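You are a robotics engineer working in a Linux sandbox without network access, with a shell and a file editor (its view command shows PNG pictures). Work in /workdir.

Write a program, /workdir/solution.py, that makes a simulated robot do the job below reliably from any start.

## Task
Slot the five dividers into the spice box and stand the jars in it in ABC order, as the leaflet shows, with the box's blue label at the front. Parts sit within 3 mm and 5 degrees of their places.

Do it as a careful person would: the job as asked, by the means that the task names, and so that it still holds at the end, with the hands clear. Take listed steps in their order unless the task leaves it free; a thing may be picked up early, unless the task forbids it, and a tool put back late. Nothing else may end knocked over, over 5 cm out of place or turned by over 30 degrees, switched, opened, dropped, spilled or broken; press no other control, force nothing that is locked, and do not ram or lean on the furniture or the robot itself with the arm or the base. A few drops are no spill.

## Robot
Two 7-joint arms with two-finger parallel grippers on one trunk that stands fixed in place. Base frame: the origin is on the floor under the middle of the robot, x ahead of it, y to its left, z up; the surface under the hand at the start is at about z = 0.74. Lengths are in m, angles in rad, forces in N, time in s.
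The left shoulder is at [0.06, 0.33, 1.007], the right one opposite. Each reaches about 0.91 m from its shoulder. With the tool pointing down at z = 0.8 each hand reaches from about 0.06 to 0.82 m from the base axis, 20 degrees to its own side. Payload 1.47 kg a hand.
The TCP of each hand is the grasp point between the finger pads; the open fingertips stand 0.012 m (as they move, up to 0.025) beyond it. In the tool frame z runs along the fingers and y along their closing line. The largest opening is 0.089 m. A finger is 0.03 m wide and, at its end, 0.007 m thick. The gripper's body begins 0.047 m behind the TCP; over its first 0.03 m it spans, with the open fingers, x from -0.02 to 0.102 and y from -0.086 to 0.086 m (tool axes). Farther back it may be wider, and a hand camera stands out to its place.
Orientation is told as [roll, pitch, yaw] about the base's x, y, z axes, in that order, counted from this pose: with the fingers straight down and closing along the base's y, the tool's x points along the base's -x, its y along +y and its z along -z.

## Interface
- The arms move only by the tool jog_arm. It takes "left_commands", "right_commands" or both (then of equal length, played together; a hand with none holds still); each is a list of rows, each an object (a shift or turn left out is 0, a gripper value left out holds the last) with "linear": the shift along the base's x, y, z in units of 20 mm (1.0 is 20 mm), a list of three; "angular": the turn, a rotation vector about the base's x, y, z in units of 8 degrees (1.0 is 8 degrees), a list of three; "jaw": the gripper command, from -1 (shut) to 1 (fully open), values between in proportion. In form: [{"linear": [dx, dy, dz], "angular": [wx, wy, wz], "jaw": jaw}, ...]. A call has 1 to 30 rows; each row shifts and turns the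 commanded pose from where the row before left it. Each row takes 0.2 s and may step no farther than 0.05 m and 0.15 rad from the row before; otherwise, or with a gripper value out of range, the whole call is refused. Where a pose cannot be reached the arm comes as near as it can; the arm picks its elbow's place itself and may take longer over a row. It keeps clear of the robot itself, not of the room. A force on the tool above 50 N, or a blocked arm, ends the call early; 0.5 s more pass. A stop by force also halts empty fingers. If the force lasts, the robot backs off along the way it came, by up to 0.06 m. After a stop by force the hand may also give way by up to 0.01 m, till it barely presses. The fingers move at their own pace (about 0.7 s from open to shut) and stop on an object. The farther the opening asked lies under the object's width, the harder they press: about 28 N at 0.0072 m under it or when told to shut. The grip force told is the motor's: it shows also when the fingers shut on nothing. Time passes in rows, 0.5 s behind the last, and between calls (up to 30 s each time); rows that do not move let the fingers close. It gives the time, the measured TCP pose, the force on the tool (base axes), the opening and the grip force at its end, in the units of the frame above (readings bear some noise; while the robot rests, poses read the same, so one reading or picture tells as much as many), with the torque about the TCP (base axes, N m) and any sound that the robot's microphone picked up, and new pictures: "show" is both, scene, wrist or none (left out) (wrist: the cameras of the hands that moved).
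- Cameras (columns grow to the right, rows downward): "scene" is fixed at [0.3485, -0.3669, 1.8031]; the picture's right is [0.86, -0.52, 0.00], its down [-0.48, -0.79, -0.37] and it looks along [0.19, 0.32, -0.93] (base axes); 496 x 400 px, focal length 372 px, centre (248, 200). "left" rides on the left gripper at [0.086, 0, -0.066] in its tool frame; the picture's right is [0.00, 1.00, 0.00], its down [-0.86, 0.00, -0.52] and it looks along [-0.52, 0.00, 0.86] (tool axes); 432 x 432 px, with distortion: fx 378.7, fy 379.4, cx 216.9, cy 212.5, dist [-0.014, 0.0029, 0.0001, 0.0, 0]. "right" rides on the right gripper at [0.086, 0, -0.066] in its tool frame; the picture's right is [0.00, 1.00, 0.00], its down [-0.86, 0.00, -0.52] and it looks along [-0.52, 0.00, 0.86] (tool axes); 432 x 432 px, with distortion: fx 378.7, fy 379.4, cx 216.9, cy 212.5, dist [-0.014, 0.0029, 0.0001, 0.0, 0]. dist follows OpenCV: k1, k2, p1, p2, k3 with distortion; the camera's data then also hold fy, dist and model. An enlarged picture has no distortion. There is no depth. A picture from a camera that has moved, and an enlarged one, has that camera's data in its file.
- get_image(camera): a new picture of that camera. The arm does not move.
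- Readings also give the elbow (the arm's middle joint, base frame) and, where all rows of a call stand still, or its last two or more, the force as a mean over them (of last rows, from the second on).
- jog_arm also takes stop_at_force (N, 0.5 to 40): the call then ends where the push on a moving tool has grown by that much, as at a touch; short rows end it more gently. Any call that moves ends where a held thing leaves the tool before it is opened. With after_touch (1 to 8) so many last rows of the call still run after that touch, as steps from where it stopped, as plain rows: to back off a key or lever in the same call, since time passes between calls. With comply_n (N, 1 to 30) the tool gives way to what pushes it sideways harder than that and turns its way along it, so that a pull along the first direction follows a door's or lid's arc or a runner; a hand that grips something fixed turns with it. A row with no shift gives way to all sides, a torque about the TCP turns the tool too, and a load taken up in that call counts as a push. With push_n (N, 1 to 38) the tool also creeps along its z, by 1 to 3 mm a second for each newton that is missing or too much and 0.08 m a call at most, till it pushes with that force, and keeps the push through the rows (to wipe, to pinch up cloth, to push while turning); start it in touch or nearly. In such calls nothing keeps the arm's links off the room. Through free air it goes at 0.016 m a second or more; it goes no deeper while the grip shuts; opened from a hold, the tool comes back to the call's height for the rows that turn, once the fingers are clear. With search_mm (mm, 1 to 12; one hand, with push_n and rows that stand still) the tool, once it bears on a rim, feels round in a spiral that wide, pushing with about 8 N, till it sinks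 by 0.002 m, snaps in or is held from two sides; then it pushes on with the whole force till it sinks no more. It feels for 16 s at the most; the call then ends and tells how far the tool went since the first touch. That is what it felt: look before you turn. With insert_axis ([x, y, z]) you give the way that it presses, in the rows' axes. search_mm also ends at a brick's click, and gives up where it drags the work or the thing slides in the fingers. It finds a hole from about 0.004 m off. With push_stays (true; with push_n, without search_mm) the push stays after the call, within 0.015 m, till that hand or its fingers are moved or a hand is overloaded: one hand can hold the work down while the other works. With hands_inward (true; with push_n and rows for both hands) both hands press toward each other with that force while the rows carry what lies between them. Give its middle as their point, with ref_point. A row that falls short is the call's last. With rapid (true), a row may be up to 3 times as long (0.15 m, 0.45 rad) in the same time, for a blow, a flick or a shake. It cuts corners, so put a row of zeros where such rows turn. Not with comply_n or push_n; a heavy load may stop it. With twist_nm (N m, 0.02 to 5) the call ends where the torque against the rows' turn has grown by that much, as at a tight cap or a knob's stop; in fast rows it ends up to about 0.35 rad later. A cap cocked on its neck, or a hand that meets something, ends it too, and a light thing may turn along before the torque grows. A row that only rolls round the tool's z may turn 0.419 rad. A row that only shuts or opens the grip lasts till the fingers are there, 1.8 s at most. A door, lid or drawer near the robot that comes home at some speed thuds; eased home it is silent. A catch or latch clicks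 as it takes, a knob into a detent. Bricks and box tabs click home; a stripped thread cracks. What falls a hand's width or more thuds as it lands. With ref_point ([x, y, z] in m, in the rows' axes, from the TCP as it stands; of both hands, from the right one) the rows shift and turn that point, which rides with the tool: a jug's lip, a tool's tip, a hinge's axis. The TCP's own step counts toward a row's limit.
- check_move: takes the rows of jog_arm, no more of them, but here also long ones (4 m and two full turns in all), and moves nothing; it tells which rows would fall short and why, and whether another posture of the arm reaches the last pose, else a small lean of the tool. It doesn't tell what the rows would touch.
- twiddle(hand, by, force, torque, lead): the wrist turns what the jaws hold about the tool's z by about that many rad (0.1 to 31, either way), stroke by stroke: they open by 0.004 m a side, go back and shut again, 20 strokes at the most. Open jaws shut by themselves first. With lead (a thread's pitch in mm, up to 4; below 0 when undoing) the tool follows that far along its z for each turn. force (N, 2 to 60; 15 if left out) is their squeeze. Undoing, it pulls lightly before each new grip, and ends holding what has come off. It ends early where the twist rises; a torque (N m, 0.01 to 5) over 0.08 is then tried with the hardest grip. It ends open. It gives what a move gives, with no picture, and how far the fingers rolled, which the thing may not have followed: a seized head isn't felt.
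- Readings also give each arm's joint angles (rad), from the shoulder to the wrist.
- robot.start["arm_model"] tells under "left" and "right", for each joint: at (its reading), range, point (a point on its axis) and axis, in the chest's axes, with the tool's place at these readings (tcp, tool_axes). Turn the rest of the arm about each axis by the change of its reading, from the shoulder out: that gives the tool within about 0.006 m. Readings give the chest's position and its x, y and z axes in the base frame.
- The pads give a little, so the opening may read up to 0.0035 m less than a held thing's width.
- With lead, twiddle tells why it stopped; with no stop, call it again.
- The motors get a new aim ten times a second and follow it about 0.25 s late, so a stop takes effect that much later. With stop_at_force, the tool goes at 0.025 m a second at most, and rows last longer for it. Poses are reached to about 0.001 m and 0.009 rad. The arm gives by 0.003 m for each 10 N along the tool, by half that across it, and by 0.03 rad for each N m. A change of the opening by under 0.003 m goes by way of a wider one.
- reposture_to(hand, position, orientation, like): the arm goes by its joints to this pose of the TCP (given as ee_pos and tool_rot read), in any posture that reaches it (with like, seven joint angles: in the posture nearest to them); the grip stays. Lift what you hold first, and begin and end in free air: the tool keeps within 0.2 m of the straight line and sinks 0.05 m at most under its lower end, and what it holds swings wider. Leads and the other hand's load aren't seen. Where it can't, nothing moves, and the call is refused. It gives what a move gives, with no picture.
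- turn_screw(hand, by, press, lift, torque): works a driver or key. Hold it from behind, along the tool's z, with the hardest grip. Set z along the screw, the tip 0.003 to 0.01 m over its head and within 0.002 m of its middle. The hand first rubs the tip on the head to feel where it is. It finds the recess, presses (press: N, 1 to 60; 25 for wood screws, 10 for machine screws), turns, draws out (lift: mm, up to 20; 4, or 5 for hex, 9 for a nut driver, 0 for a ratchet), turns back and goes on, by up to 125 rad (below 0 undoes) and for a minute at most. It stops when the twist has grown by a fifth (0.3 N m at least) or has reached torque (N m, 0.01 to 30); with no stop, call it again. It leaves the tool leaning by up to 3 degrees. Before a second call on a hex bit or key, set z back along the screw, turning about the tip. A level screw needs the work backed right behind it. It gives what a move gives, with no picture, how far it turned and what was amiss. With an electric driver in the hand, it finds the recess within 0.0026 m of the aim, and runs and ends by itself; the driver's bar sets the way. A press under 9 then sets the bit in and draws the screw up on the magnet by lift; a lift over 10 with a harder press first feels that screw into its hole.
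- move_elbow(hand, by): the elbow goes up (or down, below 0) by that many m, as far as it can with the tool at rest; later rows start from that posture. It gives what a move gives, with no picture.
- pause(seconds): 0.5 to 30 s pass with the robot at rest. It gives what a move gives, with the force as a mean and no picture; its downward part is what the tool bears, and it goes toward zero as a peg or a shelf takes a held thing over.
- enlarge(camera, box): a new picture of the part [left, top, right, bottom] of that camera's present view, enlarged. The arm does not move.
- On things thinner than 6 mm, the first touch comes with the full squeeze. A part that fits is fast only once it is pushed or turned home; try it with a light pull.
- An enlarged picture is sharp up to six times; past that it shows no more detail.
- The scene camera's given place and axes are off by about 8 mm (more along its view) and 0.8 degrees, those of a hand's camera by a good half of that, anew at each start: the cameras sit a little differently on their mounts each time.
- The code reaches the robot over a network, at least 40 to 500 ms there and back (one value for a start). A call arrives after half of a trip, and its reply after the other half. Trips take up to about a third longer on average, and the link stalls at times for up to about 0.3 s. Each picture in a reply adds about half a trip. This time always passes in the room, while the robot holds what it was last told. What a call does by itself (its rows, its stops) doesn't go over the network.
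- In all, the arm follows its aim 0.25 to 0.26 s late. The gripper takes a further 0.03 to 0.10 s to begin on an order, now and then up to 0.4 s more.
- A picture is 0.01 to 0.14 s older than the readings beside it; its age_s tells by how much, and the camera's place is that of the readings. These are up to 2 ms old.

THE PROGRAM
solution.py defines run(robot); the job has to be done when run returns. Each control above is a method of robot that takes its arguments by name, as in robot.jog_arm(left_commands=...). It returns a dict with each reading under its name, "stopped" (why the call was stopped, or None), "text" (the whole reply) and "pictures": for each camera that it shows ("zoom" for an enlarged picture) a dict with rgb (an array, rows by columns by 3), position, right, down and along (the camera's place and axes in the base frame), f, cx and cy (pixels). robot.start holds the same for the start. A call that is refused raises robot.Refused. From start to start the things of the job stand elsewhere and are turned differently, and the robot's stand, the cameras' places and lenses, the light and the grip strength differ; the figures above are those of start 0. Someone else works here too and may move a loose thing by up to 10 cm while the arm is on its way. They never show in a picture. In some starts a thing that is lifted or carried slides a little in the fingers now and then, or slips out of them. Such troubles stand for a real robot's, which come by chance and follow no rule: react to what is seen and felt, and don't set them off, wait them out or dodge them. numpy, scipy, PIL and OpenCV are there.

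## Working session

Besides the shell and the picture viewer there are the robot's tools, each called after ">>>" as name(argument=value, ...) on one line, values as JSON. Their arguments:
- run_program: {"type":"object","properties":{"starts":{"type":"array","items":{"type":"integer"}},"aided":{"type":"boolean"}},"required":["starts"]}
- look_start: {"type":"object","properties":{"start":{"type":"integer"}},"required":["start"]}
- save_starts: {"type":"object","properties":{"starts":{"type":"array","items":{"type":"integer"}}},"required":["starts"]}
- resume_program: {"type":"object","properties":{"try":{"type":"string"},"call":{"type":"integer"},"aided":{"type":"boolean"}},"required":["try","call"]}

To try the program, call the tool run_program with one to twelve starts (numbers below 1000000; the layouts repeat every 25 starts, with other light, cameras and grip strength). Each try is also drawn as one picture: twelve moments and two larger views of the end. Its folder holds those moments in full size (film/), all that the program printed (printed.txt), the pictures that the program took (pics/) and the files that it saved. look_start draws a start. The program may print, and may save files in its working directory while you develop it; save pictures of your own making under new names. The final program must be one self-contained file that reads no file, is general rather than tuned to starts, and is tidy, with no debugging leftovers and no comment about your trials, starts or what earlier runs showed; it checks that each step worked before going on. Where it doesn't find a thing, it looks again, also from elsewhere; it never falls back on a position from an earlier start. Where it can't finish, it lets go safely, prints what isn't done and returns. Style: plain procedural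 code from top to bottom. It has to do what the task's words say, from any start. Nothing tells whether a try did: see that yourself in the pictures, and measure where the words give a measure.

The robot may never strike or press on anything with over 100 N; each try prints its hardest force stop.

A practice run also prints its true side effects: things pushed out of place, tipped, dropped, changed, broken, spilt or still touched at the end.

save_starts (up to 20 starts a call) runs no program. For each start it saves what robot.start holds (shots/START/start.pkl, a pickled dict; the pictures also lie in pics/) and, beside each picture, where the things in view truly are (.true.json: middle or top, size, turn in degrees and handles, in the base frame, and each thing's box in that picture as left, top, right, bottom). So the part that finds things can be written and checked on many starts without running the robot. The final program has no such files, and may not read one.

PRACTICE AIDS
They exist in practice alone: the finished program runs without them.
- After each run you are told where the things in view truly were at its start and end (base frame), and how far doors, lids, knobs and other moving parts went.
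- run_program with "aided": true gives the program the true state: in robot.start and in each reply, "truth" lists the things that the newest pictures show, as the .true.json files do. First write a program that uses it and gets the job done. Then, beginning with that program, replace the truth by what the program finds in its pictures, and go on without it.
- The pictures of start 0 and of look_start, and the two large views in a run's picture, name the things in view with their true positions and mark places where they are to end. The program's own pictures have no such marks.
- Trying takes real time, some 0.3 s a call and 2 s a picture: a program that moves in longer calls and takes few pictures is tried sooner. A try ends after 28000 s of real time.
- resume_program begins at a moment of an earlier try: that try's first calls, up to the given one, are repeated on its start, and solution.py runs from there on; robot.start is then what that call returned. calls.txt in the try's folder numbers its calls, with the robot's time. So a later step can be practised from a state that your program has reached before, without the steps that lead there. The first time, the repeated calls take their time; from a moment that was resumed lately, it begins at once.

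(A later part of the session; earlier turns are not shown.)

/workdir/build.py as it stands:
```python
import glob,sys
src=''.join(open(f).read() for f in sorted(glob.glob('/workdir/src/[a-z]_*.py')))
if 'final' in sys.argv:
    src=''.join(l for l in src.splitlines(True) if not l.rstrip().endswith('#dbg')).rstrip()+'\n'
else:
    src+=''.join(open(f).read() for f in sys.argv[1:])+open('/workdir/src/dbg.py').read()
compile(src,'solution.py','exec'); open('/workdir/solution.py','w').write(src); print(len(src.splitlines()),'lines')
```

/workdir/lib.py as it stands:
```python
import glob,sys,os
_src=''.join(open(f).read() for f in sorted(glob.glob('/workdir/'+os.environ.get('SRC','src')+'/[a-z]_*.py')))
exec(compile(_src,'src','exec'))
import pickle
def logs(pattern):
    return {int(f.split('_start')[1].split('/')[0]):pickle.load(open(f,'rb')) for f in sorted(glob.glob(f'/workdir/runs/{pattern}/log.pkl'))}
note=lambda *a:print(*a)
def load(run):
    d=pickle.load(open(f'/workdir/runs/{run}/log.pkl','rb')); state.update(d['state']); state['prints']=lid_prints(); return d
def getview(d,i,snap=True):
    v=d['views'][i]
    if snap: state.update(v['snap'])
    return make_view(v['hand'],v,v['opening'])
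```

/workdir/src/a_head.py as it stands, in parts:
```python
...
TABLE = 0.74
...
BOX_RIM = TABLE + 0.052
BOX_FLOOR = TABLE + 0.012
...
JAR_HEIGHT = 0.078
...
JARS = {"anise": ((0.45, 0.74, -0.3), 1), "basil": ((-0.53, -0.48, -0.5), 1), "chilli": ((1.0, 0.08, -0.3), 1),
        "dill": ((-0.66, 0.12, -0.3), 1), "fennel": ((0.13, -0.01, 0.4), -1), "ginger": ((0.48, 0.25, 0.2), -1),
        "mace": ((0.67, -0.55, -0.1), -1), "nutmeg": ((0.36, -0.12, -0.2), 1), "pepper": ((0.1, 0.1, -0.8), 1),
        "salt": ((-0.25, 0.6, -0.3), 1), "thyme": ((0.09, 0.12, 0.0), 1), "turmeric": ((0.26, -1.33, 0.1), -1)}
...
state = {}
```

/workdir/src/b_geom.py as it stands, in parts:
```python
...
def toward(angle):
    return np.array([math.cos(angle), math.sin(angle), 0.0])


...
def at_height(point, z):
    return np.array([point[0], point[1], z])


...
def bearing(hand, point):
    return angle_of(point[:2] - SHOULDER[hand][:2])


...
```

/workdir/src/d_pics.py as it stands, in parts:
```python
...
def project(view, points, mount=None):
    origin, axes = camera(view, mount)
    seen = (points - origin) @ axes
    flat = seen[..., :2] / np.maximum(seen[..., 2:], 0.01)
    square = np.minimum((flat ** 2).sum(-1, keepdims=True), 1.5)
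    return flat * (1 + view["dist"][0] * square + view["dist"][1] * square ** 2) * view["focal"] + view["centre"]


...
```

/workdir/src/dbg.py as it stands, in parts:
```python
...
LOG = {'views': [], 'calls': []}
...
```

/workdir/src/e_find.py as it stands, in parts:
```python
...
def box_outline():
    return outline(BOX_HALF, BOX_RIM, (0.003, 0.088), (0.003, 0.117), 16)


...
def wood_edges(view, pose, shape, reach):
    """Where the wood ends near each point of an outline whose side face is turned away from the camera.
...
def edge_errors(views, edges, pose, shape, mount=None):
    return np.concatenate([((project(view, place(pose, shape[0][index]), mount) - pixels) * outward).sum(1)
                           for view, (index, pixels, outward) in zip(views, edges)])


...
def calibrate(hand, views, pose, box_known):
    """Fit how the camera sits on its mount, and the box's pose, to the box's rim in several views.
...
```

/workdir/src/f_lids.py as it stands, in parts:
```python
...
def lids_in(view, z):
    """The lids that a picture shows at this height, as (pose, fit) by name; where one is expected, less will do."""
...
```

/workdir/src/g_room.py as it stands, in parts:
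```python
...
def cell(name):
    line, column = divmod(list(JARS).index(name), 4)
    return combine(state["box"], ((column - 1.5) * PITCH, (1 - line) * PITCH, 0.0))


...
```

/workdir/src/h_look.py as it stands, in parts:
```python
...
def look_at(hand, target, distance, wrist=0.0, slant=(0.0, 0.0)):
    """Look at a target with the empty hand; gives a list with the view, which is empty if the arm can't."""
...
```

```bash
cd /workdir; cat > t48.py <<'E'
from lib import *
np.set_printoptions(suppress=True,linewidth=200,precision=2)
d=load('036_start520')
S=dict(anise=(0.643,0.389),basil=(0.799,0.248),chilli=(0.44,0.351),dill=(0.5,0.159),fennel=(0.706,0.488),ginger=(0.557,0.239),mace=(0.627,0.492),nutmeg=(0.453,0.28),pepper=(0.699,0.179),salt=(0.691,0.275))
E=dict(anise=(0.494,0.023),basil=(0.491,-0.035),chilli=(0.488,-0.097),dill=(0.483,-0.154),fennel=(0.436,0.026),ginger=(0.434,-0.037),mace=(0.432,-0.092),nutmeg=(0.428,-0.152),pepper=(0.377,0.024),salt=(0.375,-0.034))
obs=[]
for i,w in enumerate(d['views']):
    if w['hand']!='left': continue
    if i<13: T,z=S,TABLE+JAR_HEIGHT
    elif i>=136: T,z=E,BOX_FLOOR+JAR_HEIGHT
    elif w['tag'].startswith('take_jar') and i<88: T,z=S,TABLE+JAR_HEIGHT
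    else: continue
    v=getview(d,i); state['mount']=d['state']['mount']; state['table shade']=d['state']['table shade']
    L=lids_in(v,z); o={n:(1000*(p[0][:2]-T[n])).round(1).tolist() for n,p in L.items() if n in T and np.linalg.norm(p[0][:2]-T[n])<0.015}
    print(i,w['tag'][:12],o)
    obs+=[(v,np.r_[T[n],z],project(v,np.r_[L[n][0][:2],z])) for n in o]
f=lambda m:np.r_[np.concatenate([project(v,P,m)-px for v,P,px in obs]),m*30]
r=least_squares(f,np.zeros(7),x_scale=0.001,loss='soft_l1'); print(1000*r.x,np.abs(r.fun).mean(),1000*state['mount']['left'])
for i,(n,k,o) in enumerate(d['calls'][:34]):
    if i>22 and n!='get_image': print(i,n,o['time_s'],[(h,len(k[h])) for h in k if 'commands' in h],o.get('left_ee_pos'),o.get('left_tool_rot'),o['stopped'])
    elif i>22: print(i,n,o)
E
python t48.py | cut -c1-330
```

```text
0 look_at<look {'dill': [-1.2, -1.9], 'pepper': [1.2, -3.8], 'ginger': [-0.1, -1.1], 'salt': [1.9, -2.9], 'nutmeg': [-0.0, 0.2], 'chilli': [0.6, 0.5], 'anise': [2.1, -0.6], 'fennel': [3.5, -1.7], 'mace': [3.4, -1.2]}
1 look_at<look {'pepper': [-0.9, -0.8], 'ginger': [-0.7, 2.0], 'basil': [0.3, -2.1], 'salt': [-0.7, -0.1], 'anise': [0.6, 1.2], 'fennel': [1.9, 0.0]}
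2 look_at<look {'pepper': [1.6, 0.2], 'basil': [3.0, -0.7]}
10 look_at<cali {'pepper': [2.7, -0.1]}
11 look_at<cali {}
12 look_at<cali {}
41 take_jar<shi {'anise': [-2.7, 1.3]}
44 take_jar<shi {'basil': [-1.6, 1.0]}
47 take_jar<shi {}
50 take_jar<shi {'chilli': [1.2, 2.0]}
53 take_jar<shi {'dill': [-1.2, 2.0]}
56 take_jar<shi {'fennel': [-2.5, -0.0], 'mace': [-2.4, 0.4]}
59 take_jar<shi {'ginger': [-1.5, 2.8]}
62 take_jar<shi {'mace': [-2.1, -0.1]}
64 take_jar<shi {'mace': [-2.1, 0.1]}
67 take_jar<shi {'nutmeg': [-0.4, 2.6]}
70 take_jar<shi {'pepper': [-1.7, 1.4]}
73 take_jar<shi {}
76 take_jar<shi {'salt': [-0.6, 2.6]}
79 take_jar<shi {}
82 take_jar<shi {}
85 take_jar<shi {}
136 set_jar_down {'dill': [0.6, 1.9], 'nutmeg': [-0.7, 2.6]}
137 look_at<meas {'dill': [-0.2, -1.8], 'nutmeg': [-0.9, -0.8], 'chilli': [1.0, -0.4], 'mace': [-0.5, -0.1], 'ginger': [0.2, 0.4], 'basil': [1.7, 0.2], 'salt': [0.3, 1.0], 'anise': [1.2, 0.7], 'pepper': [1.0, 1.1], 'fennel': [1.3, 0.5]}
[-0.07  0.11  8.06 -3.5   0.44  0.32  0.38] 0.43176719601855873 [-1.25  1.83  6.86  2.25  4.02 10.31  1.68]
23 get_image {'stopped': None, 'text': 'taken', 'taken': ''}
24 jog_arm 70.2 [('right_commands', 26)] [0.2812, 0.5097, 1.0492] [0.002, 0.002, -2.44] None
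25 get_image {'stopped': None, 'text': 'taken', 'taken': ''}
26 jog_arm 74.8 [('right_commands', 14)] [0.2813, 0.5097, 1.0492] [0.002, 0.002, -2.441] None
27 jog_arm 81.4 [('left_commands', 28)] [0.5331, -0.0375, 1.0066] [0.0, 0.092, 0.572] None
28 get_image {'stopped': None, 'text': 'taken', 'taken': ''}
29 jog_arm 87.6 [('left_commands', 23)] [0.5501, 0.0168, 1.0113] [0.003, 0.541, 2.576] None
30 get_image {'stopped': None, 'text': 'taken', 'taken': ''}
31 jog_arm 93.7 [('left_commands', 23)] [0.5925, 0.0545, 1.0068] [0.002, 0.096, -1.71] None
32 get_image {'stopped': None, 'text': 'taken', 'taken': ''}
33 jog_arm 105.1 [('left_commands', 17)] [0.2816, 0.5113, 1.0495] [0.0, 0.003, -2.438] None
```

```bash
cd /workdir; cat > t49.py <<'E'
from lib import *
np.set_printoptions(suppress=True,linewidth=200,precision=2)
d=load('036_start520')
print([(i,w['hand'][0],w['tag'][:14]) for i,w in enumerate(d['views'][:14])])
for hand,sets in (('left',[(0,1,2,10,11,12),(10,11,12),(0,1,2,10,11),(0,1,2,11,12),(0,1,2,10,12)]),('right',[(3,4,5,6,7,8),(6,7,8),(3,4,5,6,7,8,9)])):
  for idx in sets:
    vs=[getview(d,i,False) for i in idx]; state['mount'][hand]=np.zeros(7)
    pose,ag=calibrate(hand,vs,np.array([0.5827,-0.0047,-0.0487]),False)
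    fit=state['dbg']; print(hand,idx,1000*pose,1000*state['mount'][hand],round(ag,2),'rms',fit.fun[:-11].std().round(2),'bias',fit.x[10].round(2))
    shape=box_outline()
    if len(idx)==6:
      for i,v in zip(idx,vs):
        e=wood_edges(v,pose,shape,0.0015); r=edge_errors([v],[e],pose,shape)+fit.x[10]; n=shape[1][e[0]]
        print('    ',i,[(int((n==k).all(1).sum()),float(r[(n==k).all(1)].mean().round(2)),float(r[(n==k).all(1)].std().round(2))) for k in np.unique(n,axis=0)])
E
python t49.py | cut -c1-330
```

```text
[(0, 'l', 'look_at<look_o'), (1, 'l', 'look_at<look_o'), (2, 'l', 'look_at<look_o'), (3, 'r', 'look_at<look_o'), (4, 'r', 'look_at<look_o'), (5, 'r', 'look_at<look_o'), (6, 'r', 'look_at<calibr'), (7, 'r', 'look_at<calibr'), (8, 'r', 'look_at<calibr'), (9, 'r', 'look_at<find_r'), (10, 'l', 'look_at<calibr'), (11, 'l', 'look_at<c
left (0, 1, 2, 10, 11, 12) [582.44  -4.07 -38.08] [ 0.09  0.31  7.34 -2.76  0.56  1.31  0.25] 1.0 rms 0.1 bias 0.03
     0 [(8, -0.05, 0.1), (6, -0.18, 0.05)]
     1 []
     2 [(6, -0.06, 0.05), (11, -0.01, 0.04), (28, -0.05, 0.06)]
     10 [(30, 0.0, 0.04), (31, 0.0, 0.07), (32, -0.0, 0.06), (31, -0.1, 0.06)]
     11 [(28, 0.0, 0.07), (30, 0.03, 0.04), (32, 0.13, 0.05), (32, 0.04, 0.08)]
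     12 [(32, -0.08, 0.06), (32, 0.12, 0.12), (32, -0.04, 0.09)]
left (10, 11, 12) [582.46  -4.06 -42.2 ] [ 0.58  0.33  7.61 -2.72 -0.98  5.21  0.17] 1.0 rms 0.09 bias -0.13
left (0, 1, 2, 10, 11) [581.39  -4.08 -38.82] [ 0.67  1.44  3.32 -2.11  0.5   2.12 -3.68] 1.0 rms 0.08 bias 0.05
left (0, 1, 2, 11, 12) [582.04  -3.37 -37.01] [ 0.08  0.9   4.63 -3.15 -0.62 -0.04 -2.58] 1.0 rms 0.09 bias -0.02
left (0, 1, 2, 10, 12) [582.49  -3.97 -38.3 ] [ 0.35  0.23  7.7  -2.86  0.03  1.45  0.45] 1.0 rms 0.08 bias 0.01
right (3, 4, 5, 6, 7, 8) [582.71  -4.73 -48.49] [-0.34 -0.86  2.89  8.74  1.45  3.73  1.31] 1.0 rms 0.11 bias 0.06
     3 [(32, 0.01, 0.04), (32, -0.02, 0.07), (32, -0.02, 0.05), (32, -0.04, 0.06)]
     4 []
     5 []
     6 [(32, 0.07, 0.08), (31, -0.21, 0.15), (30, 0.01, 0.07)]
     7 [(28, -0.0, 0.12), (32, -0.01, 0.09), (32, 0.1, 0.03), (32, -0.04, 0.07)]
     8 [(32, -0.08, 0.08), (32, 0.09, 0.13), (32, 0.07, 0.04), (30, 0.03, 0.06)]
right (6, 7, 8) [582.7   -4.74 -49.98] [-0.43 -0.38  3.03 10.07  1.66  5.21  1.21] 1.0 rms 0.12 bias -0.05
right (3, 4, 5, 6, 7, 8, 9) [582.72  -4.78 -37.6 ] [-1.64 -0.74  2.96  8.97  5.42 -6.68  1.37] 1.0 rms 0.13 bias 0.07
```

```bash
cd /workdir; cat > t50.py <<'E'
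from lib import *
from multiprocessing import Pool
cv2.setNumThreads(1)
np.set_printoptions(suppress=True,linewidth=200,precision=1)
def one(f):
    d=load(f[5:]); out=[]
    box=d['views'][9]['snap']['box']
    for hand,idx in (('right',(3,4,5,6,7,8)),('right',(3,4,5,6,7,8,9)),('left',(0,1,2,10,11,12))):
        vs=[getview(d,i,False) for i in idx]; state['mount'][hand]=np.zeros(7)
        pose,ag=calibrate(hand,vs,box,False); out.append(1000*(pose-box))
    notes=open(f+'/notes.txt').read()
    return f[5:],out[1],out[2],notes.count('NOT IN'),notes.count('lowered'),notes.count('stood')
for r in Pool(2).map(one,sorted(glob.glob('runs/03[56]_*')),1): print(*r)
E
python t50.py
```

```text
035_start500 [-0.   0.  -0.2] [ 0.5  0.5 -2.6] 0 13 15
035_start501 [ 0.  -0.   0.2] [-0.6 -0.6  4.6] 0 21 16
035_start502 [-0.  -0.   0.2] [0.3 0.6 0.5] 0 18 21
035_start503 [ 0.  0. -0.] [-0.3  0.9 -0.8] 0 21 15
035_start504 [-0.   0.   0.1] [-1.2  1.3  3.5] 0 17 17
035_start505 [ 0.   0.  -0.2] [-0.3  0.7 -1.8] 0 21 17
035_start506 [-0.  0. -0.] [-0.5  0.5  1. ] 0 18 16
035_start507 [-0.  0. -1.] [-0.4  0.4 -1. ] 0 11 14
035_start508 [ 0.   0.  -0.1] [-0.   0.7  0.9] 0 16 19
035_start509 [-0.  -0.  -0.1] [0.7 0.4 7.2] 0 17 17
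035_start510 [ 0.   0.  -0.1] [ 0.4 -0.8 -1. ] 0 24 15
035_start511 [ 0. -0.  0.] [-0.3 -0.7 -0.9] 0 12 14
036_start512 [ 0.   0.  -0.1] [-2.2  0.8  2.1] 0 19 17
036_start513 [-0.  -0.   1.6] [0.7 0.1 2.8] 0 16 14
036_start514 [-0.   0.  -0.3] [-0.1 -0.7 -1.6] 0 18 19
036_start515 [-0.  -0.  -0.2] [ 0.3 -0.5 -1.2] 0 19 14
036_start516 [ 0.  -0.  -0.1] [ 0.6  0.4 -3.9] 2 18 18
036_start517 [-0.  -0.   2.4] [ 0.8 -0.1  2.9] 1 34 16
036_start518 [-0.  0.  0.] [-0.7 -0.1  1.3] 0 15 16
036_start519 [-0.   0.  -0.1] [-0.2 -0.1  2.1] 0 19 19
036_start520 [ 0.  -0.  11.1] [-0.3  0.7 10.7] 0 21 30
036_start521 [-0.   0.  -2.8] [ 0.3  0.9 -2.5] 0 18 21
036_start522 [ 0. -0.  0.] [ 0.3  0.1 -0.1] 0 14 14
036_start523 [ 0.  0. -0.] [-0.6 -0.3 -0.5] 1 27 14
```

```bash
cd /workdir; for s in 516 517 523; do echo == $s; grep -E "move divider|lowered|NOT IN|STOP|pressed|LOST|located|gripped" runs/036_start$s/notes.txt | sed 's/array//g' | cut -c1-150 | grep -B9 -A3 "NOT IN"; done | head -70
```

```text
== 516
[336 c137 v37] lowered [-0.9 -0.1 43.3] [-0.12  0.17  0.27] [1.0, 0.2, -0.2] [0.01, 0.0, -0.02]
[342 c138 v37] lowered [-0.5 -0.  38.6] [-0.12  0.17  0.16] [-0.8, 0.7, -0.8] [0.04, 0.02, -0.1]
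[349 c139 v37] lowered [-1.2 -0.2 32.5] [-0.    0.11  0.16] [-0.2, 1.4, -0.1] [0.08, -0.02, -0.1]
[356 c140 v37] lowered [-0.5  0.1  4.7] [-0.12  0.11  0.16] [-0.8, 0.7, 1.7] [0.05, -0.12, -0.1]
[362 c141 v37] lowered [-1.   0.1  4.7] [-0.    0.11  0.16] [-0.9, 2.5, 2.9] [0.03, -0.02, -0.09]
[375 c147 v37] pressed [-0.7 -0.7]
[388 c153 v39] move divider right 0 0.0 [0. 0. 1.]  
[398 c158 v40] gripped 0.0053 [0.1 0.6 0.2] [0.8, -0.5, 0.3] [-0.02, 0.02, -0.01]
[401 c161 v41]   STOP jog_arm stopped in row 8 (right hand): the held thing left the tool; the commanded pose is now the measured one
[403 c161 v41] NOT IN 0.0 [ 0.6412 -0.3059  0.8817]
[422 c171 v45] located short divider [ 0.64 -0.31  0.  ] 1.03 (([ 0.783, -0.329,  0.744]), ([-0.01, -1.  , -0.  ]))
[442 c177 v48] located short divider [ 0.78 -0.33  0.74] 1.05 (([ 0.783, -0.33 ,  0.744]), ([-0.  , -1.  ,  0.08]))
[442 c177 v48] move divider right 69 -0.0755 [0. 1. 0.]  handover
[480 c188 v49] gripped 0.0002 [0.5 0.  0.1] [1.1, -0.1, 2.6] [-0.01, 0.03, 0.0]
[480 c189 v50] LOST short divider 0.0002 [-0.0002904   0.00045749 -0.00012429]
[498 c199 v54] located short divider [ 0.74 -0.26  0.  ] 1.01 (([ 0.771, -0.336,  0.743]), ([ 0.01,  1.  , -0.  ]))
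[498 c199 v54] move divider right 88 -0.0895 [0. 1. 0.] rest 
[520 c206 v55] gripped 0.0403 [-0.2 -0.5  2.9] [-0.4, 1.2, 0.3] [0.01, -0.01, -0.02]
[523 c208 v56] NOT IN 0.0403 [ 0.7134 -0.2688  0.8534]
[553 c221 v60] located short divider [ 0.57 -0.2   0.  ] 1.05 (([ 0.661, -0.2  ,  0.744]), ([-0.  ,  1.  ,  0.01]))
[553 c221 v60] move divider right 42 0.06 [0. 1. 0.]  handover
[578 c228 v61] gripped 0.0398 [-0.5 -0.6  4.2] [0.9, -0.3, 0.3] [0.03, 0.01, 0.0]
== 517
[309 c128 v32] lowered [-0.6 -0.1 37.4] [0.12 0.11 0.07] [2.1, -0.6, 0.5] [-0.1, -0.08, 0.04]
[316 c129 v32] lowered [ 0.2  1.  37.6] [0.18 0.28 0.07] [-0.5, -0.2, -0.2] [0.0, 0.01, 0.0]
[322 c130 v32] lowered [ 0.1  1.4 38.7] [0.4  0.11 0.13] [-0.5, -0.7, 1.3] [0.15, 0.0, 0.05]
[329 c131 v32] lowered [-2.3 -0.2 38.4] [ 0.17 -0.   -0.22] [0.6, -3.7, 0.9] [0.02, -0.01, -0.07]
[329 c131 v32] lowered [-2.3 -0.2 38.4] [ 0.17 -0.   -0.22] [0.6, -3.7, 0.9] [0.02, -0.01, -0.07]
[329 c131 v32] lowered [-2.3 -0.2 38.4] [ 0.17 -0.   -0.22] [0.6, -3.7, 0.9] [0.02, -0.01, -0.07]
[329 c131 v32] lowered [-2.3 -0.2 38.4] [ 0.17 -0.   -0.22] [0.6, -3.7, 0.9] [0.02, -0.01, -0.07]
[329 c131 v32] lowered [-2.3 -0.2 38.4] [ 0.17 -0.   -0.22] [0.6, -3.7, 0.9] [0.02, -0.01, -0.07]
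[329 c131 v32] lowered [-2.3 -0.2 38.4] [ 0.17 -0.   -0.22] [0.6, -3.7, 0.9] [0.02, -0.01, -0.07]
[329 c131 v32] NOT IN 0.0048 [0.4584 0.0281 0.8342]
[368 c148 v36] located long divider [ 0.66 -0.38  0.  ] 0.84 (([ 0.66, -0.38,  0.76]), ([-0., -0.,  1.]))
[368 c148 v36] move divider right 0 0.0 [0. 0. 1.]  
[387 c153 v37] gripped 0.0046 [-1.1  0.3 -0.4] [0.2, 0.0, 0.0] [-0.03, 0.02, -0.03]
== 523
[296 c114 v30] gripped 0.0045 [ 0.3  0.3 -0.3] [0.0, 0.2, 0.7] [0.04, 0.03, -0.01]
[309 c120 v32] lowered [-0.3 -1.6 38.9] [-0.11  0.11 -0.04] [-1.0, 0.1, 0.0] [-0.02, -0.02, 0.0]
[315 c121 v32] lowered [-0.8 -1.  34. ] [-0.11  0.17  0.02] [-3.0, 1.0, 0.6] [0.03, 0.05, 0.03]
[322 c122 v32] lowered [-0.6 -0.8 16.9] [-0.    0.06  0.02] [-2.0, 1.4, 1.6] [0.05, 0.01, -0.02]
[328 c123 v32] lowered [-0.7 -1.   0. ] [-0.    0.17  0.02] [-1.4, 0.9, 2.4] [0.02, 0.08, 0.0]
[340 c129 v32] pressed [-0.8 -0.5]
[348 c133 v34] move divider right 0 0.0 [0. 0. 1.]  
[357 c138 v35] gripped 0.0048 [ 0.  -0.7  0.8] [0.0, 0.2, -0.7] [0.0, 0.01, 0.0]
[360 c141 v36]   STOP jog_arm stopped in row 9 (right hand): the held thing left the tool; the commanded pose is now the measured one
[362 c141 v36] NOT IN 0.0003 [ 0.5122 -0.2888  0.879 ]
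[384 c153 v40] located short divider [ 0.51 -0.29  0.  ] 0.83 (([ 0.539, -0.406,  0.774]), ([ 0.06,  0.  , -1.  ]))
[406 c159 v43] located short divider [ 0.54 -0.41  0.77] 0.81 (([ 0.539, -0.406,  0.775]), ([ 0.11, -0.  ,  0.99]))
[406 c159 v43] move divider right 1 0.0 [0. 0. 1.]  
```

```bash
cd /workdir; cat x4.py | head -60; cat > t51.py <<'E'
from lib import *
np.set_printoptions(suppress=True,linewidth=200,precision=1)
for f in sorted(glob.glob('runs/029_*')+glob.glob('runs/031_*')+glob.glob('runs/034_*')):
    d=load(f[5:]); w=d['views'][-1]
    if 'truth' not in w: continue
    T={t['name']:t for t in w['truth']}
    if 'spice box' not in T: continue
    b=T['spice box']; est=state['box'].copy(); state['box']=np.r_[b['centre'][:2],np.radians(b['yaw'])]
    true={n:np.array(T[n+' jar']['centre'][:2]) for n in JARS if n+' jar' in T}
    e=[1000*np.linalg.norm(p-cell(n)[:2]) for n,p in true.items()]
    tb=state['box']; rel={n:p-cell(n)[:2] for n,p in true.items()}; state['box']=est
    m=[1000*np.linalg.norm((state['jars'][n]-cell(n))[:2]-rel[n]) for n in true if n in state['jars']]
    print(f[5:],'box err',1000*(est-tb),'true',np.sort(e)[::-1][:5],'meas err',np.sort(m)[::-1][:3])
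print(b)
E
python t51.py
```

```text
# practice only: deliberate drops, and truth beside the notes
import sys as _sys
RNG=[None]; TRUTH={}; DROPS={'divider':0,'jar':0}
P_DIV=globals().get('P_DIV',0.4); P_JAR=globals().get('P_JAR',0.3)
def look(hand,held=None):
    r=state["robot"].get_image(camera=hand); picture=r["pictures"][hand]; t=r.get('truth',[])
    if isinstance(t,dict): t=t.get('things',[])
    TRUTH['now']=t
    view = make_view(hand, picture, reading(hand, "gripper_width"))
    keep(hand, picture, held); LOG['views'][-1]['truth']=t
    return view
_locate=locate
def locate(views,model,prisms):
    pose,score=_locate(views,model,prisms)
    T=[t for v in LOG['views'][-3:] for t in v.get('truth',[]) if t['name'].startswith(model['name'])]
    if T:
        t=min(T,key=lambda t:np.linalg.norm(np.array(t['centre'])-pose[0])); note('  TRUE',t['centre'],t['tilt'],t['yaw'],'err',(1000*(pose[0]-t['centre'])).round(1))
    return pose,score
_jog=jog; ARMED={}
def jog(hand,rows,**options):
    if RNG[0] is None and 'rack' in state: RNG[0]=np.random.default_rng(int(abs(state['rack'][0])*1e5)+SEED)
    stack=[]; f=_sys._getframe(1)
    while f: stack.append(f.f_code.co_name); f=f.f_back
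    w=reading(hand,'gripper_width')
    if rows and rows[0].get('jaw')==-1 and len(rows)==1:
        out=_jog(hand,rows,**options); w=reading(hand,'gripper_width'); ARMED.pop(hand,None)
        first='take_jar' in stack or ('take_part' in stack and 'move_divider' in stack and abs(tool_pose(hand)[0][2]-RACKED_TOP-0.004)<0.003 and w<0.006)
        if first and w>0.002 and RNG[0].random()<(P_DIV if w<0.006 else P_JAR): ARMED[hand]=RNG[0].choice([0,1,1]),RNG[0].uniform(0.3,1.0)
        return out
    if hand in ARMED and reading(hand,'grip_force')>5 and len(rows)>3 and not options:
        n,u=ARMED[hand]
        if n>0: ARMED[hand]=n-1,u
        else:
            del ARMED[hand]; k=min(max(int(len(rows)*u)-1,3),30); part=[dict(r) for r in rows[:k]]
            part[k-3]['jaw']=2*(w+0.005)/FULL_OPENING-1
            _jog(hand,part); _jog(hand,[{'jaw':-1}]); state['aim'][hand]=tool_pose(hand)
            note('DROP',hand,round(w,4),tool_pose(hand)[0].round(3),reading(hand,'gripper_width'))
            state['reply']=dict(state['reply'],stopped='the held thing left the tool'); return state['reply']['stopped']
    return _jog(hand,rows,**options)
029_start410 box err [-0.5  0.3 -5.6] true [1.4 1.4 1.4 1.4 1. ] meas err [1.3 1.2 1. ]
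029_start411 box err [-0.6 -0.3 -3.3] true [2.2 2.  1.4 1.  1. ] meas err [1.3 1.2 1.2]
029_start412 box err [1.  0.2 4.5] true [1.5 1.1 1.1 1.1 1.1] meas err [1.1 1.  0.9]
029_start413 box err [-0.4  1.1 -6.5] true [541.5 494.7 488.4 437.9 361.2] meas err [1.5 1.5 1.5]
029_start414 box err [-0.9  0.4 -3.3] true [2.2 1.4 1.4 1.  1. ] meas err [0.8 0.7 0.6]
029_start415 box err [-1.   0.4 -1.7] true [2.1 1.5 1.5 1.1 1.1] meas err [1.1 0.9 0.6]
029_start416 box err [-0.1  0.2 -2.3] true [2.  1.4 1.  1.  1. ] meas err [0.9 0.9 0.9]
029_start417 box err [-0.3 -0.3  1.8] true [2.7 2.5 2.  2.  1.8] meas err [1.1 0.9 0.5]
031_start418 box err [0.3 1.  5. ] true [1.1 1.1 1.1 1.1 1.1] meas err [0.8 0.7 0.5]
031_start419 box err [-0.8  0.4 -2.2] true [2.2 1.4 1.4 1.4 1. ] meas err [0.9 0.8 0.8]
031_start420 box err [   0.3   -0.5 6286.3] true [617.4 540.  447.5 443.7 431.7] meas err [2.6 1.6 1.6]
031_start421 box err [0.3 1.  7.3] true [561.2 512.5 504.  490.8 400.3] meas err [1.4 1.3 1.1]
034_start422 box err [0.3 1.4 8.6] true [2.2 2.2 2.2 2.  2. ] meas err [1.  0.9 0.8]
034_start423 box err [-0.5  2.4  1.2] true [3.2 3.2 3.2 2.2 2.2] meas err [1.3 1.2 1.1]
034_start424 box err [-0.4 -0.4  8. ] true [1.8 1.5 1.5 1.1 1.1] meas err [1.5 1.3 1.2]
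034_start425 box err [   0.3   -0.8 6280.1] true [3.  2.2 1.  1.  0.9] meas err [1. 1. 1.]
034_start426 box err [ 0.5  0.4 -3.6] true [400.1 326.  295.1 216.2 157.2] meas err [397.9   1.2   1.1]
034_start433 box err [-0.   0.4  2.5] true [504.5 476.2 452.4 442.  341.7] meas err [1.4 1.4 1.3]
034_start440 box err [-0.6 -0.3  9.8] true [1.4 1.4 1.4 1.4 1. ] meas err [1.4 1.4 1.1]
034_start442 box err [-0.5  0.1 -1.7] true [1.1 1.1 1.1 1.1 1.1] meas err [1.1 1.1 0.9]
{'name': 'spice box', 'centre': [0.485, 0.026, 0.766], 'size': [0.247, 0.189, 0.052], 'yaw': -91.0, 'tilt': 0, 'foot_top_z': [0.74, 0.792]}
```

```bash
cd /workdir; cat > x5.py <<'E'

RICH=[(0.32,-2.0,0.45,0,0),(0.32,2.0,0.45,0,0),(0.32,0,0,0,0),(0.32,0,0,0.08,0),(0.32,0,0,-0.08,0),(0.32,0,0,0,0.06),(0.5,0,0,0,0),(0.28,0,0.45,0,0),(0.32,-1.3,0,0,0),(0.32,1.3,0,0,0),(0.32,-2.2,0.0,0,0),(0.32,2.2,0.0,0,0),(0.24,0,0,0,0)]
def rich(hand,where):
    middle=at_height(state["box"],BOX_RIM); b=bearing(hand,middle)
    for k,(dist,wrist,slant,across,along) in enumerate(RICH):
        t=middle+across*toward(b+math.pi/2)+along*toward(b)
        if look_at(hand,t,dist,wrist,-slant*toward(b+wrist)[:2]): LOG['views'][-1]['rich']=(where,k)
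def fit_divider(kind,spot):
    if not state.get('richdone'):
        state['richdone']=1
        rich('right',1); rich('left',1)
def stand_jars(): pass
_bring=bring_box_to_front
def bring_box_to_front():
    rich('left',0); rich('right',0); _bring()
E
python build.py x5.py
```

```text
1933 lines
```

>>> run_program(starts=[520,423,512,509,504,517], aided=true)

```text
start 520: the program ran to its end; ended at 415 s after 159 calls; force stops 0; side effects: none; picture: runs/037_start520/film.png
truly, at the start (base frame, m): spice box middle [0.582, -0.004, 0.766], turned 178.0 degrees; long divider middle [0.664, -0.272, 0.766], turned -111.0 degrees; long divider middle [0.59, -0.243, 0.766], turned -111.0 degrees; short divider middle [0.553, -0.228, 0.766], turned -111.0 degrees; short divider middle [0.627, -0.257, 0.766], turned -111.0 degrees; short divider middle [0.702, -0.287, 0.766], turned -111.0 degrees; anise jar middle [0.643, 0.389, 0.779], turned -77.0 degrees; basil jar middle [0.799, 0.248, 0.779], turned -101.0 degrees; chilli jar middle [0.44, 0.351, 0.779], turned -127.0 degrees; dill jar middle [0.5, 0.159, 0.779], turned -78.0 degrees; fennel jar middle [0.706, 0.488, 0.779], turned -109.0 degrees; ginger jar middle [0.557, 0.239, 0.779], turned -86.0 degrees; mace jar middle [0.627, 0.492, 0.779], turned -126.0 degrees; nutmeg jar middle [0.453, 0.28, 0.779], turned -94.0 degrees; pepper jar middle [0.699, 0.179, 0.779], turned -96.0 degrees; salt jar middle [0.691, 0.275, 0.779], turned -105.0 degrees
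truly, at the end (base frame, m): spice box middle [0.43, -0.065, 0.766], turned -91.0 degrees; long divider middle [0.664, -0.272, 0.766], turned -111.0 degrees; long divider middle [0.59, -0.243, 0.766], turned -111.0 degrees; short divider middle [0.553, -0.228, 0.766], turned -111.0 degrees; short divider middle [0.627, -0.257, 0.766], turned -111.0 degrees; short divider middle [0.702, -0.287, 0.766], turned -111.0 degrees; anise jar middle [0.643, 0.389, 0.779], turned -77.0 degrees; basil jar middle [0.799, 0.248, 0.779], turned -101.0 degrees; chilli jar middle [0.44, 0.351, 0.779], turned -127.0 degrees; dill jar middle [0.5, 0.159, 0.779], turned -78.0 degrees; fennel jar middle [0.706, 0.488, 0.779], turned -109.0 degrees; ginger jar middle [0.557, 0.239, 0.779], turned -86.0 degrees; mace jar middle [0.627, 0.492, 0.779], turned -126.0 degrees; nutmeg jar middle [0.453, 0.28, 0.779], turned -94.0 degrees; pepper jar middle [0.699, 0.179, 0.779], turned -96.0 degrees; salt jar middle [0.691, 0.275, 0.779], turned -105.0 degrees

start 423: the program ran to its end; ended at 449 s after 164 calls; force stops 0; side effects: none; picture: runs/037_start423/film.png
truly, at the start (base frame, m): spice box middle [0.633, -0.125, 0.766], turned -82.0 degrees; long divider middle [0.583, -0.422, 0.766], turned -97.0 degrees; long divider middle [0.504, -0.412, 0.766], turned -97.0 degrees; short divider middle [0.464, -0.407, 0.766], turned -97.0 degrees; short divider middle [0.543, -0.417, 0.766], turned -97.0 degrees; short divider middle [0.623, -0.428, 0.766], turned -97.0 degrees; anise jar middle [0.645, 0.239, 0.779], turned -99.0 degrees; basil jar middle [0.785, 0.141, 0.779], turned -100.0 degrees; chilli jar middle [0.483, 0.272, 0.779], turned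 -140.0 degrees; dill jar middle [0.617, 0.076, 0.779], turned -93.0 degrees; fennel jar middle [0.726, 0.294, 0.779], turned -86.0 degrees; ginger jar middle [0.512, 0.079, 0.779], turned -109.0 degrees; mace jar middle [0.649, 0.305, 0.779], turned -82.0 degrees; nutmeg jar middle [0.464, 0.181, 0.779], turned -98.0 degrees; pepper jar middle [0.708, 0.088, 0.779], turned -113.0 degrees; salt jar middle [0.617, 0.155, 0.779], turned -104.0 degrees
truly, at the end (base frame, m): spice box middle [0.456, -0.083, 0.766], turned -90.0 degrees; long divider middle [0.583, -0.422, 0.766], turned -97.0 degrees; long divider middle [0.504, -0.412, 0.766], turned -97.0 degrees; short divider middle [0.464, -0.407, 0.766], turned -97.0 degrees; short divider middle [0.543, -0.417, 0.766], turned -97.0 degrees; short divider middle [0.623, -0.428, 0.766], turned -97.0 degrees; anise jar middle [0.645, 0.239, 0.779], turned -99.0 degrees; basil jar middle [0.785, 0.141, 0.779], turned -100.0 degrees; chilli jar middle [0.483, 0.272, 0.779], turned -140.0 degrees; dill jar middle [0.617, 0.076, 0.779], turned -93.0 degrees; fennel jar middle [0.726, 0.294, 0.779], turned -86.0 degrees; ginger jar middle [0.512, 0.079, 0.779], turned -109.0 degrees; mace jar middle [0.649, 0.305, 0.779], turned -82.0 degrees; nutmeg jar middle [0.464, 0.181, 0.779], turned -98.0 degrees; pepper jar middle [0.708, 0.088, 0.779], turned -113.0 degrees; salt jar middle [0.617, 0.155, 0.779], turned -104.0 degrees

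start 512: the program ran to its end; ended at 386 s after 177 calls; force stops 0; side effects: none; picture: runs/037_start512/film.png
truly, at the start (base frame, m): spice box middle [0.726, -0.069, 0.766], turned -96.0 degrees; long divider middle [0.771, -0.347, 0.766], turned -61.0 degrees; long divider middle [0.701, -0.385, 0.766], turned -61.0 degrees; short divider middle [0.666, -0.404, 0.766], turned -61.0 degrees; short divider middle [0.736, -0.366, 0.766], turned -61.0 degrees; short divider middle [0.806, -0.328, 0.766], turned -61.0 degrees; anise jar middle [0.742, 0.277, 0.779], turned -64.0 degrees; basil jar middle [0.859, 0.205, 0.779], turned -103.0 degrees; chilli jar middle [0.558, 0.264, 0.779], turned -95.0 degrees; dill jar middle [0.733, 0.118, 0.779], turned -100.0 degrees; fennel jar middle [0.914, 0.333, 0.779], turned -6.0 degrees; ginger jar middle [0.571, 0.033, 0.779], turned -89.0 degrees; mace jar middle [0.68, 0.394, 0.779], turned -112.0 degrees; nutmeg jar middle [0.624, 0.295, 0.779], turned -89.0 degrees; pepper jar middle [0.884, 0.118, 0.779], turned -87.0 degrees; salt jar middle [0.623, 0.111, 0.779], turned -125.0 degrees
truly, at the end (base frame, m): spice box middle [0.5, -0.038, 0.766], turned -91.0 degrees; long divider middle [0.771, -0.347, 0.766], turned -61.0 degrees; long divider middle [0.701, -0.385, 0.766], turned -61.0 degrees; short divider middle [0.666, -0.404, 0.766], turned -61.0 degrees; short divider middle [0.736, -0.366, 0.766], turned -61.0 degrees; short divider middle [0.806, -0.328, 0.766], turned -61.0 degrees; anise jar middle [0.742, 0.277, 0.779], turned -64.0 degrees; basil jar middle [0.859, 0.205, 0.779], turned -103.0 degrees; chilli jar middle [0.558, 0.264, 0.779], turned -95.0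 degrees; dill jar middle [0.733, 0.118, 0.779], turned -100.0 degrees; fennel jar middle [0.914, 0.333, 0.779], turned -6.0 degrees; ginger jar middle [0.519, 0.161, 0.779], turned -89.0 degrees; mace jar middle [0.68, 0.394, 0.779], turned -112.0 degrees; nutmeg jar middle [0.624, 0.295, 0.779], turned -89.0 degrees; pepper jar middle [0.884, 0.118, 0.779], turned -87.0 degrees; salt jar middle [0.623, 0.111, 0.779], turned -125.0 degrees

start 509: the program ran to its end; ended at 451 s after 181 calls; force stops 0; side effects: none; picture: runs/037_start509/film.png
truly, at the start (base frame, m): spice box middle [0.628, -0.165, 0.766], turned -78.0 degrees; long divider middle [0.672, -0.469, 0.766], turned -113.0 degrees; long divider middle [0.598, -0.437, 0.766], turned -113.0 degrees; short divider middle [0.561, -0.421, 0.766], turned -113.0 degrees; short divider middle [0.635, -0.453, 0.766], turned -113.0 degrees; short divider middle [0.708, -0.484, 0.766], turned -113.0 degrees; anise jar middle [0.68, 0.191, 0.779], turned -84.0 degrees; basil jar middle [0.775, 0.118, 0.779], turned -92.0 degrees; chilli jar middle [0.521, 0.216, 0.779], turned -133.0 degrees; dill jar middle [0.687, 0.027, 0.779], turned -15.0 degrees; fennel jar middle [0.852, 0.22, 0.779], turned -76.0 degrees; ginger jar middle [0.517, 0.029, 0.779], turned -78.0 degrees; mace jar middle [0.677, 0.295, 0.779], turned -91.0 degrees; nutmeg jar middle [0.525, 0.109, 0.779], turned -109.0 degrees; pepper jar middle [0.777, 0.044, 0.779], turned -97.0 degrees; salt jar middle [0.69, 0.105, 0.779], turned -108.0 degrees
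truly, at the end (base frame, m): spice box middle [0.438, -0.099, 0.766], turned -91.0 degrees; long divider middle [0.672, -0.469, 0.766], turned -113.0 degrees; long divider middle [0.598, -0.437, 0.766], turned -113.0 degrees; short divider middle [0.561, -0.421, 0.766], turned -113.0 degrees; short divider middle [0.635, -0.453, 0.766], turned -113.0 degrees; short divider middle [0.708, -0.484, 0.766], turned -113.0 degrees; anise jar middle [0.68, 0.191, 0.779], turned -84.0 degrees; basil jar middle [0.775, 0.118, 0.779], turned -92.0 degrees; chilli jar middle [0.521, 0.216, 0.779], turned -133.0 degrees; dill jar middle [0.687, 0.027, 0.779], turned -15.0 degrees; fennel jar middle [0.852, 0.22, 0.779], turned -76.0 degrees; ginger jar middle [0.441, 0.1, 0.779], turned -78.0 degrees; mace jar middle [0.677, 0.295, 0.779], turned -91.0 degrees; nutmeg jar middle [0.525, 0.109, 0.779], turned -109.0 degrees; pepper jar middle [0.777, 0.044, 0.779], turned -97.0 degrees; salt jar middle [0.69, 0.105, 0.779], turned -108.0 degrees

start 504: the program ran to its end; ended at 337 s after 157 calls; force stops 0; side effects: none; picture: runs/037_start504/film.png
truly, at the start (base frame, m): spice box middle [0.692, -0.115, 0.766], turned -96.0 degrees; long divider middle [0.641, -0.4, 0.766], turned -85.0 degrees; long divider middle [0.561, -0.407, 0.766], turned -85.0 degrees; short divider middle [0.521, -0.41, 0.766], turned -85.0 degrees; short divider middle [0.601, -0.404, 0.766], turned -85.0 degrees; short divider middle [0.681, -0.397, 0.766], turned -85.0 degrees; anise jar middle [0.744, 0.231, 0.779], turned -92.0 degrees; basil jar middle [0.876, 0.16, 0.779], turned -126.0 degrees; chilli jar middle [0.582, 0.269, 0.779], turned -96.0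 degrees; dill jar middle [0.731, 0.07, 0.779], turned -105.0 degrees; fennel jar middle [0.83, 0.341, 0.779], turned -56.0 degrees; ginger jar middle [0.623, 0.067, 0.779], turned -97.0 degrees; mace jar middle [0.721, 0.342, 0.779], turned -58.0 degrees; nutmeg jar middle [0.664, 0.222, 0.779], turned -99.0 degrees; pepper jar middle [0.876, -0.04, 0.779], turned 173.0 degrees; salt jar middle [0.735, 0.146, 0.779], turned -133.0 degrees
truly, at the end (base frame, m): spice box middle [0.456, -0.08, 0.766], turned -90.0 degrees; long divider middle [0.641, -0.4, 0.766], turned -85.0 degrees; long divider middle [0.561, -0.407, 0.766], turned -85.0 degrees; short divider middle [0.521, -0.41, 0.766], turned -85.0 degrees; short divider middle [0.601, -0.404, 0.766], turned -85.0 degrees; short divider middle [0.681, -0.397, 0.766], turned -85.0 degrees; anise jar middle [0.744, 0.231, 0.779], turned -92.0 degrees; basil jar middle [0.876, 0.16, 0.779], turned -126.0 degrees; chilli jar middle [0.582, 0.269, 0.779], turned -96.0 degrees; dill jar middle [0.731, 0.07, 0.779], turned -105.0 degrees; fennel jar middle [0.83, 0.341, 0.779], turned -56.0 degrees; ginger jar middle [0.623, 0.067, 0.779], turned -97.0 degrees; mace jar middle [0.721, 0.342, 0.779], turned -58.0 degrees; nutmeg jar middle [0.664, 0.222, 0.779], turned -99.0 degrees; pepper jar middle [0.876, -0.04, 0.779], turned 173.0 degrees; salt jar middle [0.735, 0.146, 0.779], turned -133.0 degrees

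start 517: the program ran to its end; ended at 439 s after 200 calls; force stops 0; side effects: none; picture: runs/037_start517/film.png
truly, at the start (base frame, m): spice box middle [0.598, 0.01, 0.766], turned -176.0 degrees; long divider middle [0.603, -0.233, 0.766], turned -52.0 degrees; long divider middle [0.54, -0.282, 0.766], turned -52.0 degrees; short divider middle [0.508, -0.307, 0.766], turned -52.0 degrees; short divider middle [0.571, -0.258, 0.766], turned -52.0 degrees; short divider middle [0.635, -0.209, 0.766], turned -52.0 degrees; anise jar middle [0.628, 0.391, 0.779], turned -99.0 degrees; basil jar middle [0.71, 0.29, 0.779], turned -94.0 degrees; chilli jar middle [0.472, 0.482, 0.779], turned -166.0 degrees; dill jar middle [0.625, 0.158, 0.779], turned -113.0 degrees; fennel jar middle [0.774, 0.375, 0.779], turned 90.0 degrees; ginger jar middle [0.543, 0.16, 0.779], turned -95.0 degrees; mace jar middle [0.602, 0.492, 0.779], turned -68.0 degrees; nutmeg jar middle [0.532, 0.389, 0.779], turned -110.0 degrees; pepper jar middle [0.647, 0.238, 0.779], turned -100.0 degrees; salt jar middle [0.63, 0.317, 0.779], turned -116.0 degrees
truly, at the end (base frame, m): spice box middle [0.487, 0.027, 0.766], turned -91.0 degrees; long divider middle [0.603, -0.233, 0.766], turned -52.0 degrees; long divider middle [0.54, -0.282, 0.766], turned -52.0 degrees; short divider middle [0.508, -0.307, 0.766], turned -52.0 degrees; short divider middle [0.571, -0.258, 0.766], turned -52.0 degrees; short divider middle [0.635, -0.209, 0.766], turned -52.0 degrees; anise jar middle [0.628, 0.391, 0.779], turned -99.0 degrees; basil jar middle [0.71, 0.29, 0.779], turned -94.0 degrees; chilli jar middle [0.472, 0.482, 0.779], turned -166.0 degrees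; dill jar middle [0.625, 0.158, 0.779], turned -113.0 degrees; fennel jar middle [0.774, 0.375, 0.779], turned 90.0 degrees; ginger jar middle [0.54, 0.239, 0.779], turned -96.0 degrees; mace jar middle [0.602, 0.492, 0.779], turned -68.0 degrees; nutmeg jar middle [0.532, 0.389, 0.779], turned -110.0 degrees; pepper jar middle [0.647, 0.238, 0.779], turned -100.0 degrees; salt jar middle [0.63, 0.317, 0.779], turned -116.0 degrees
```

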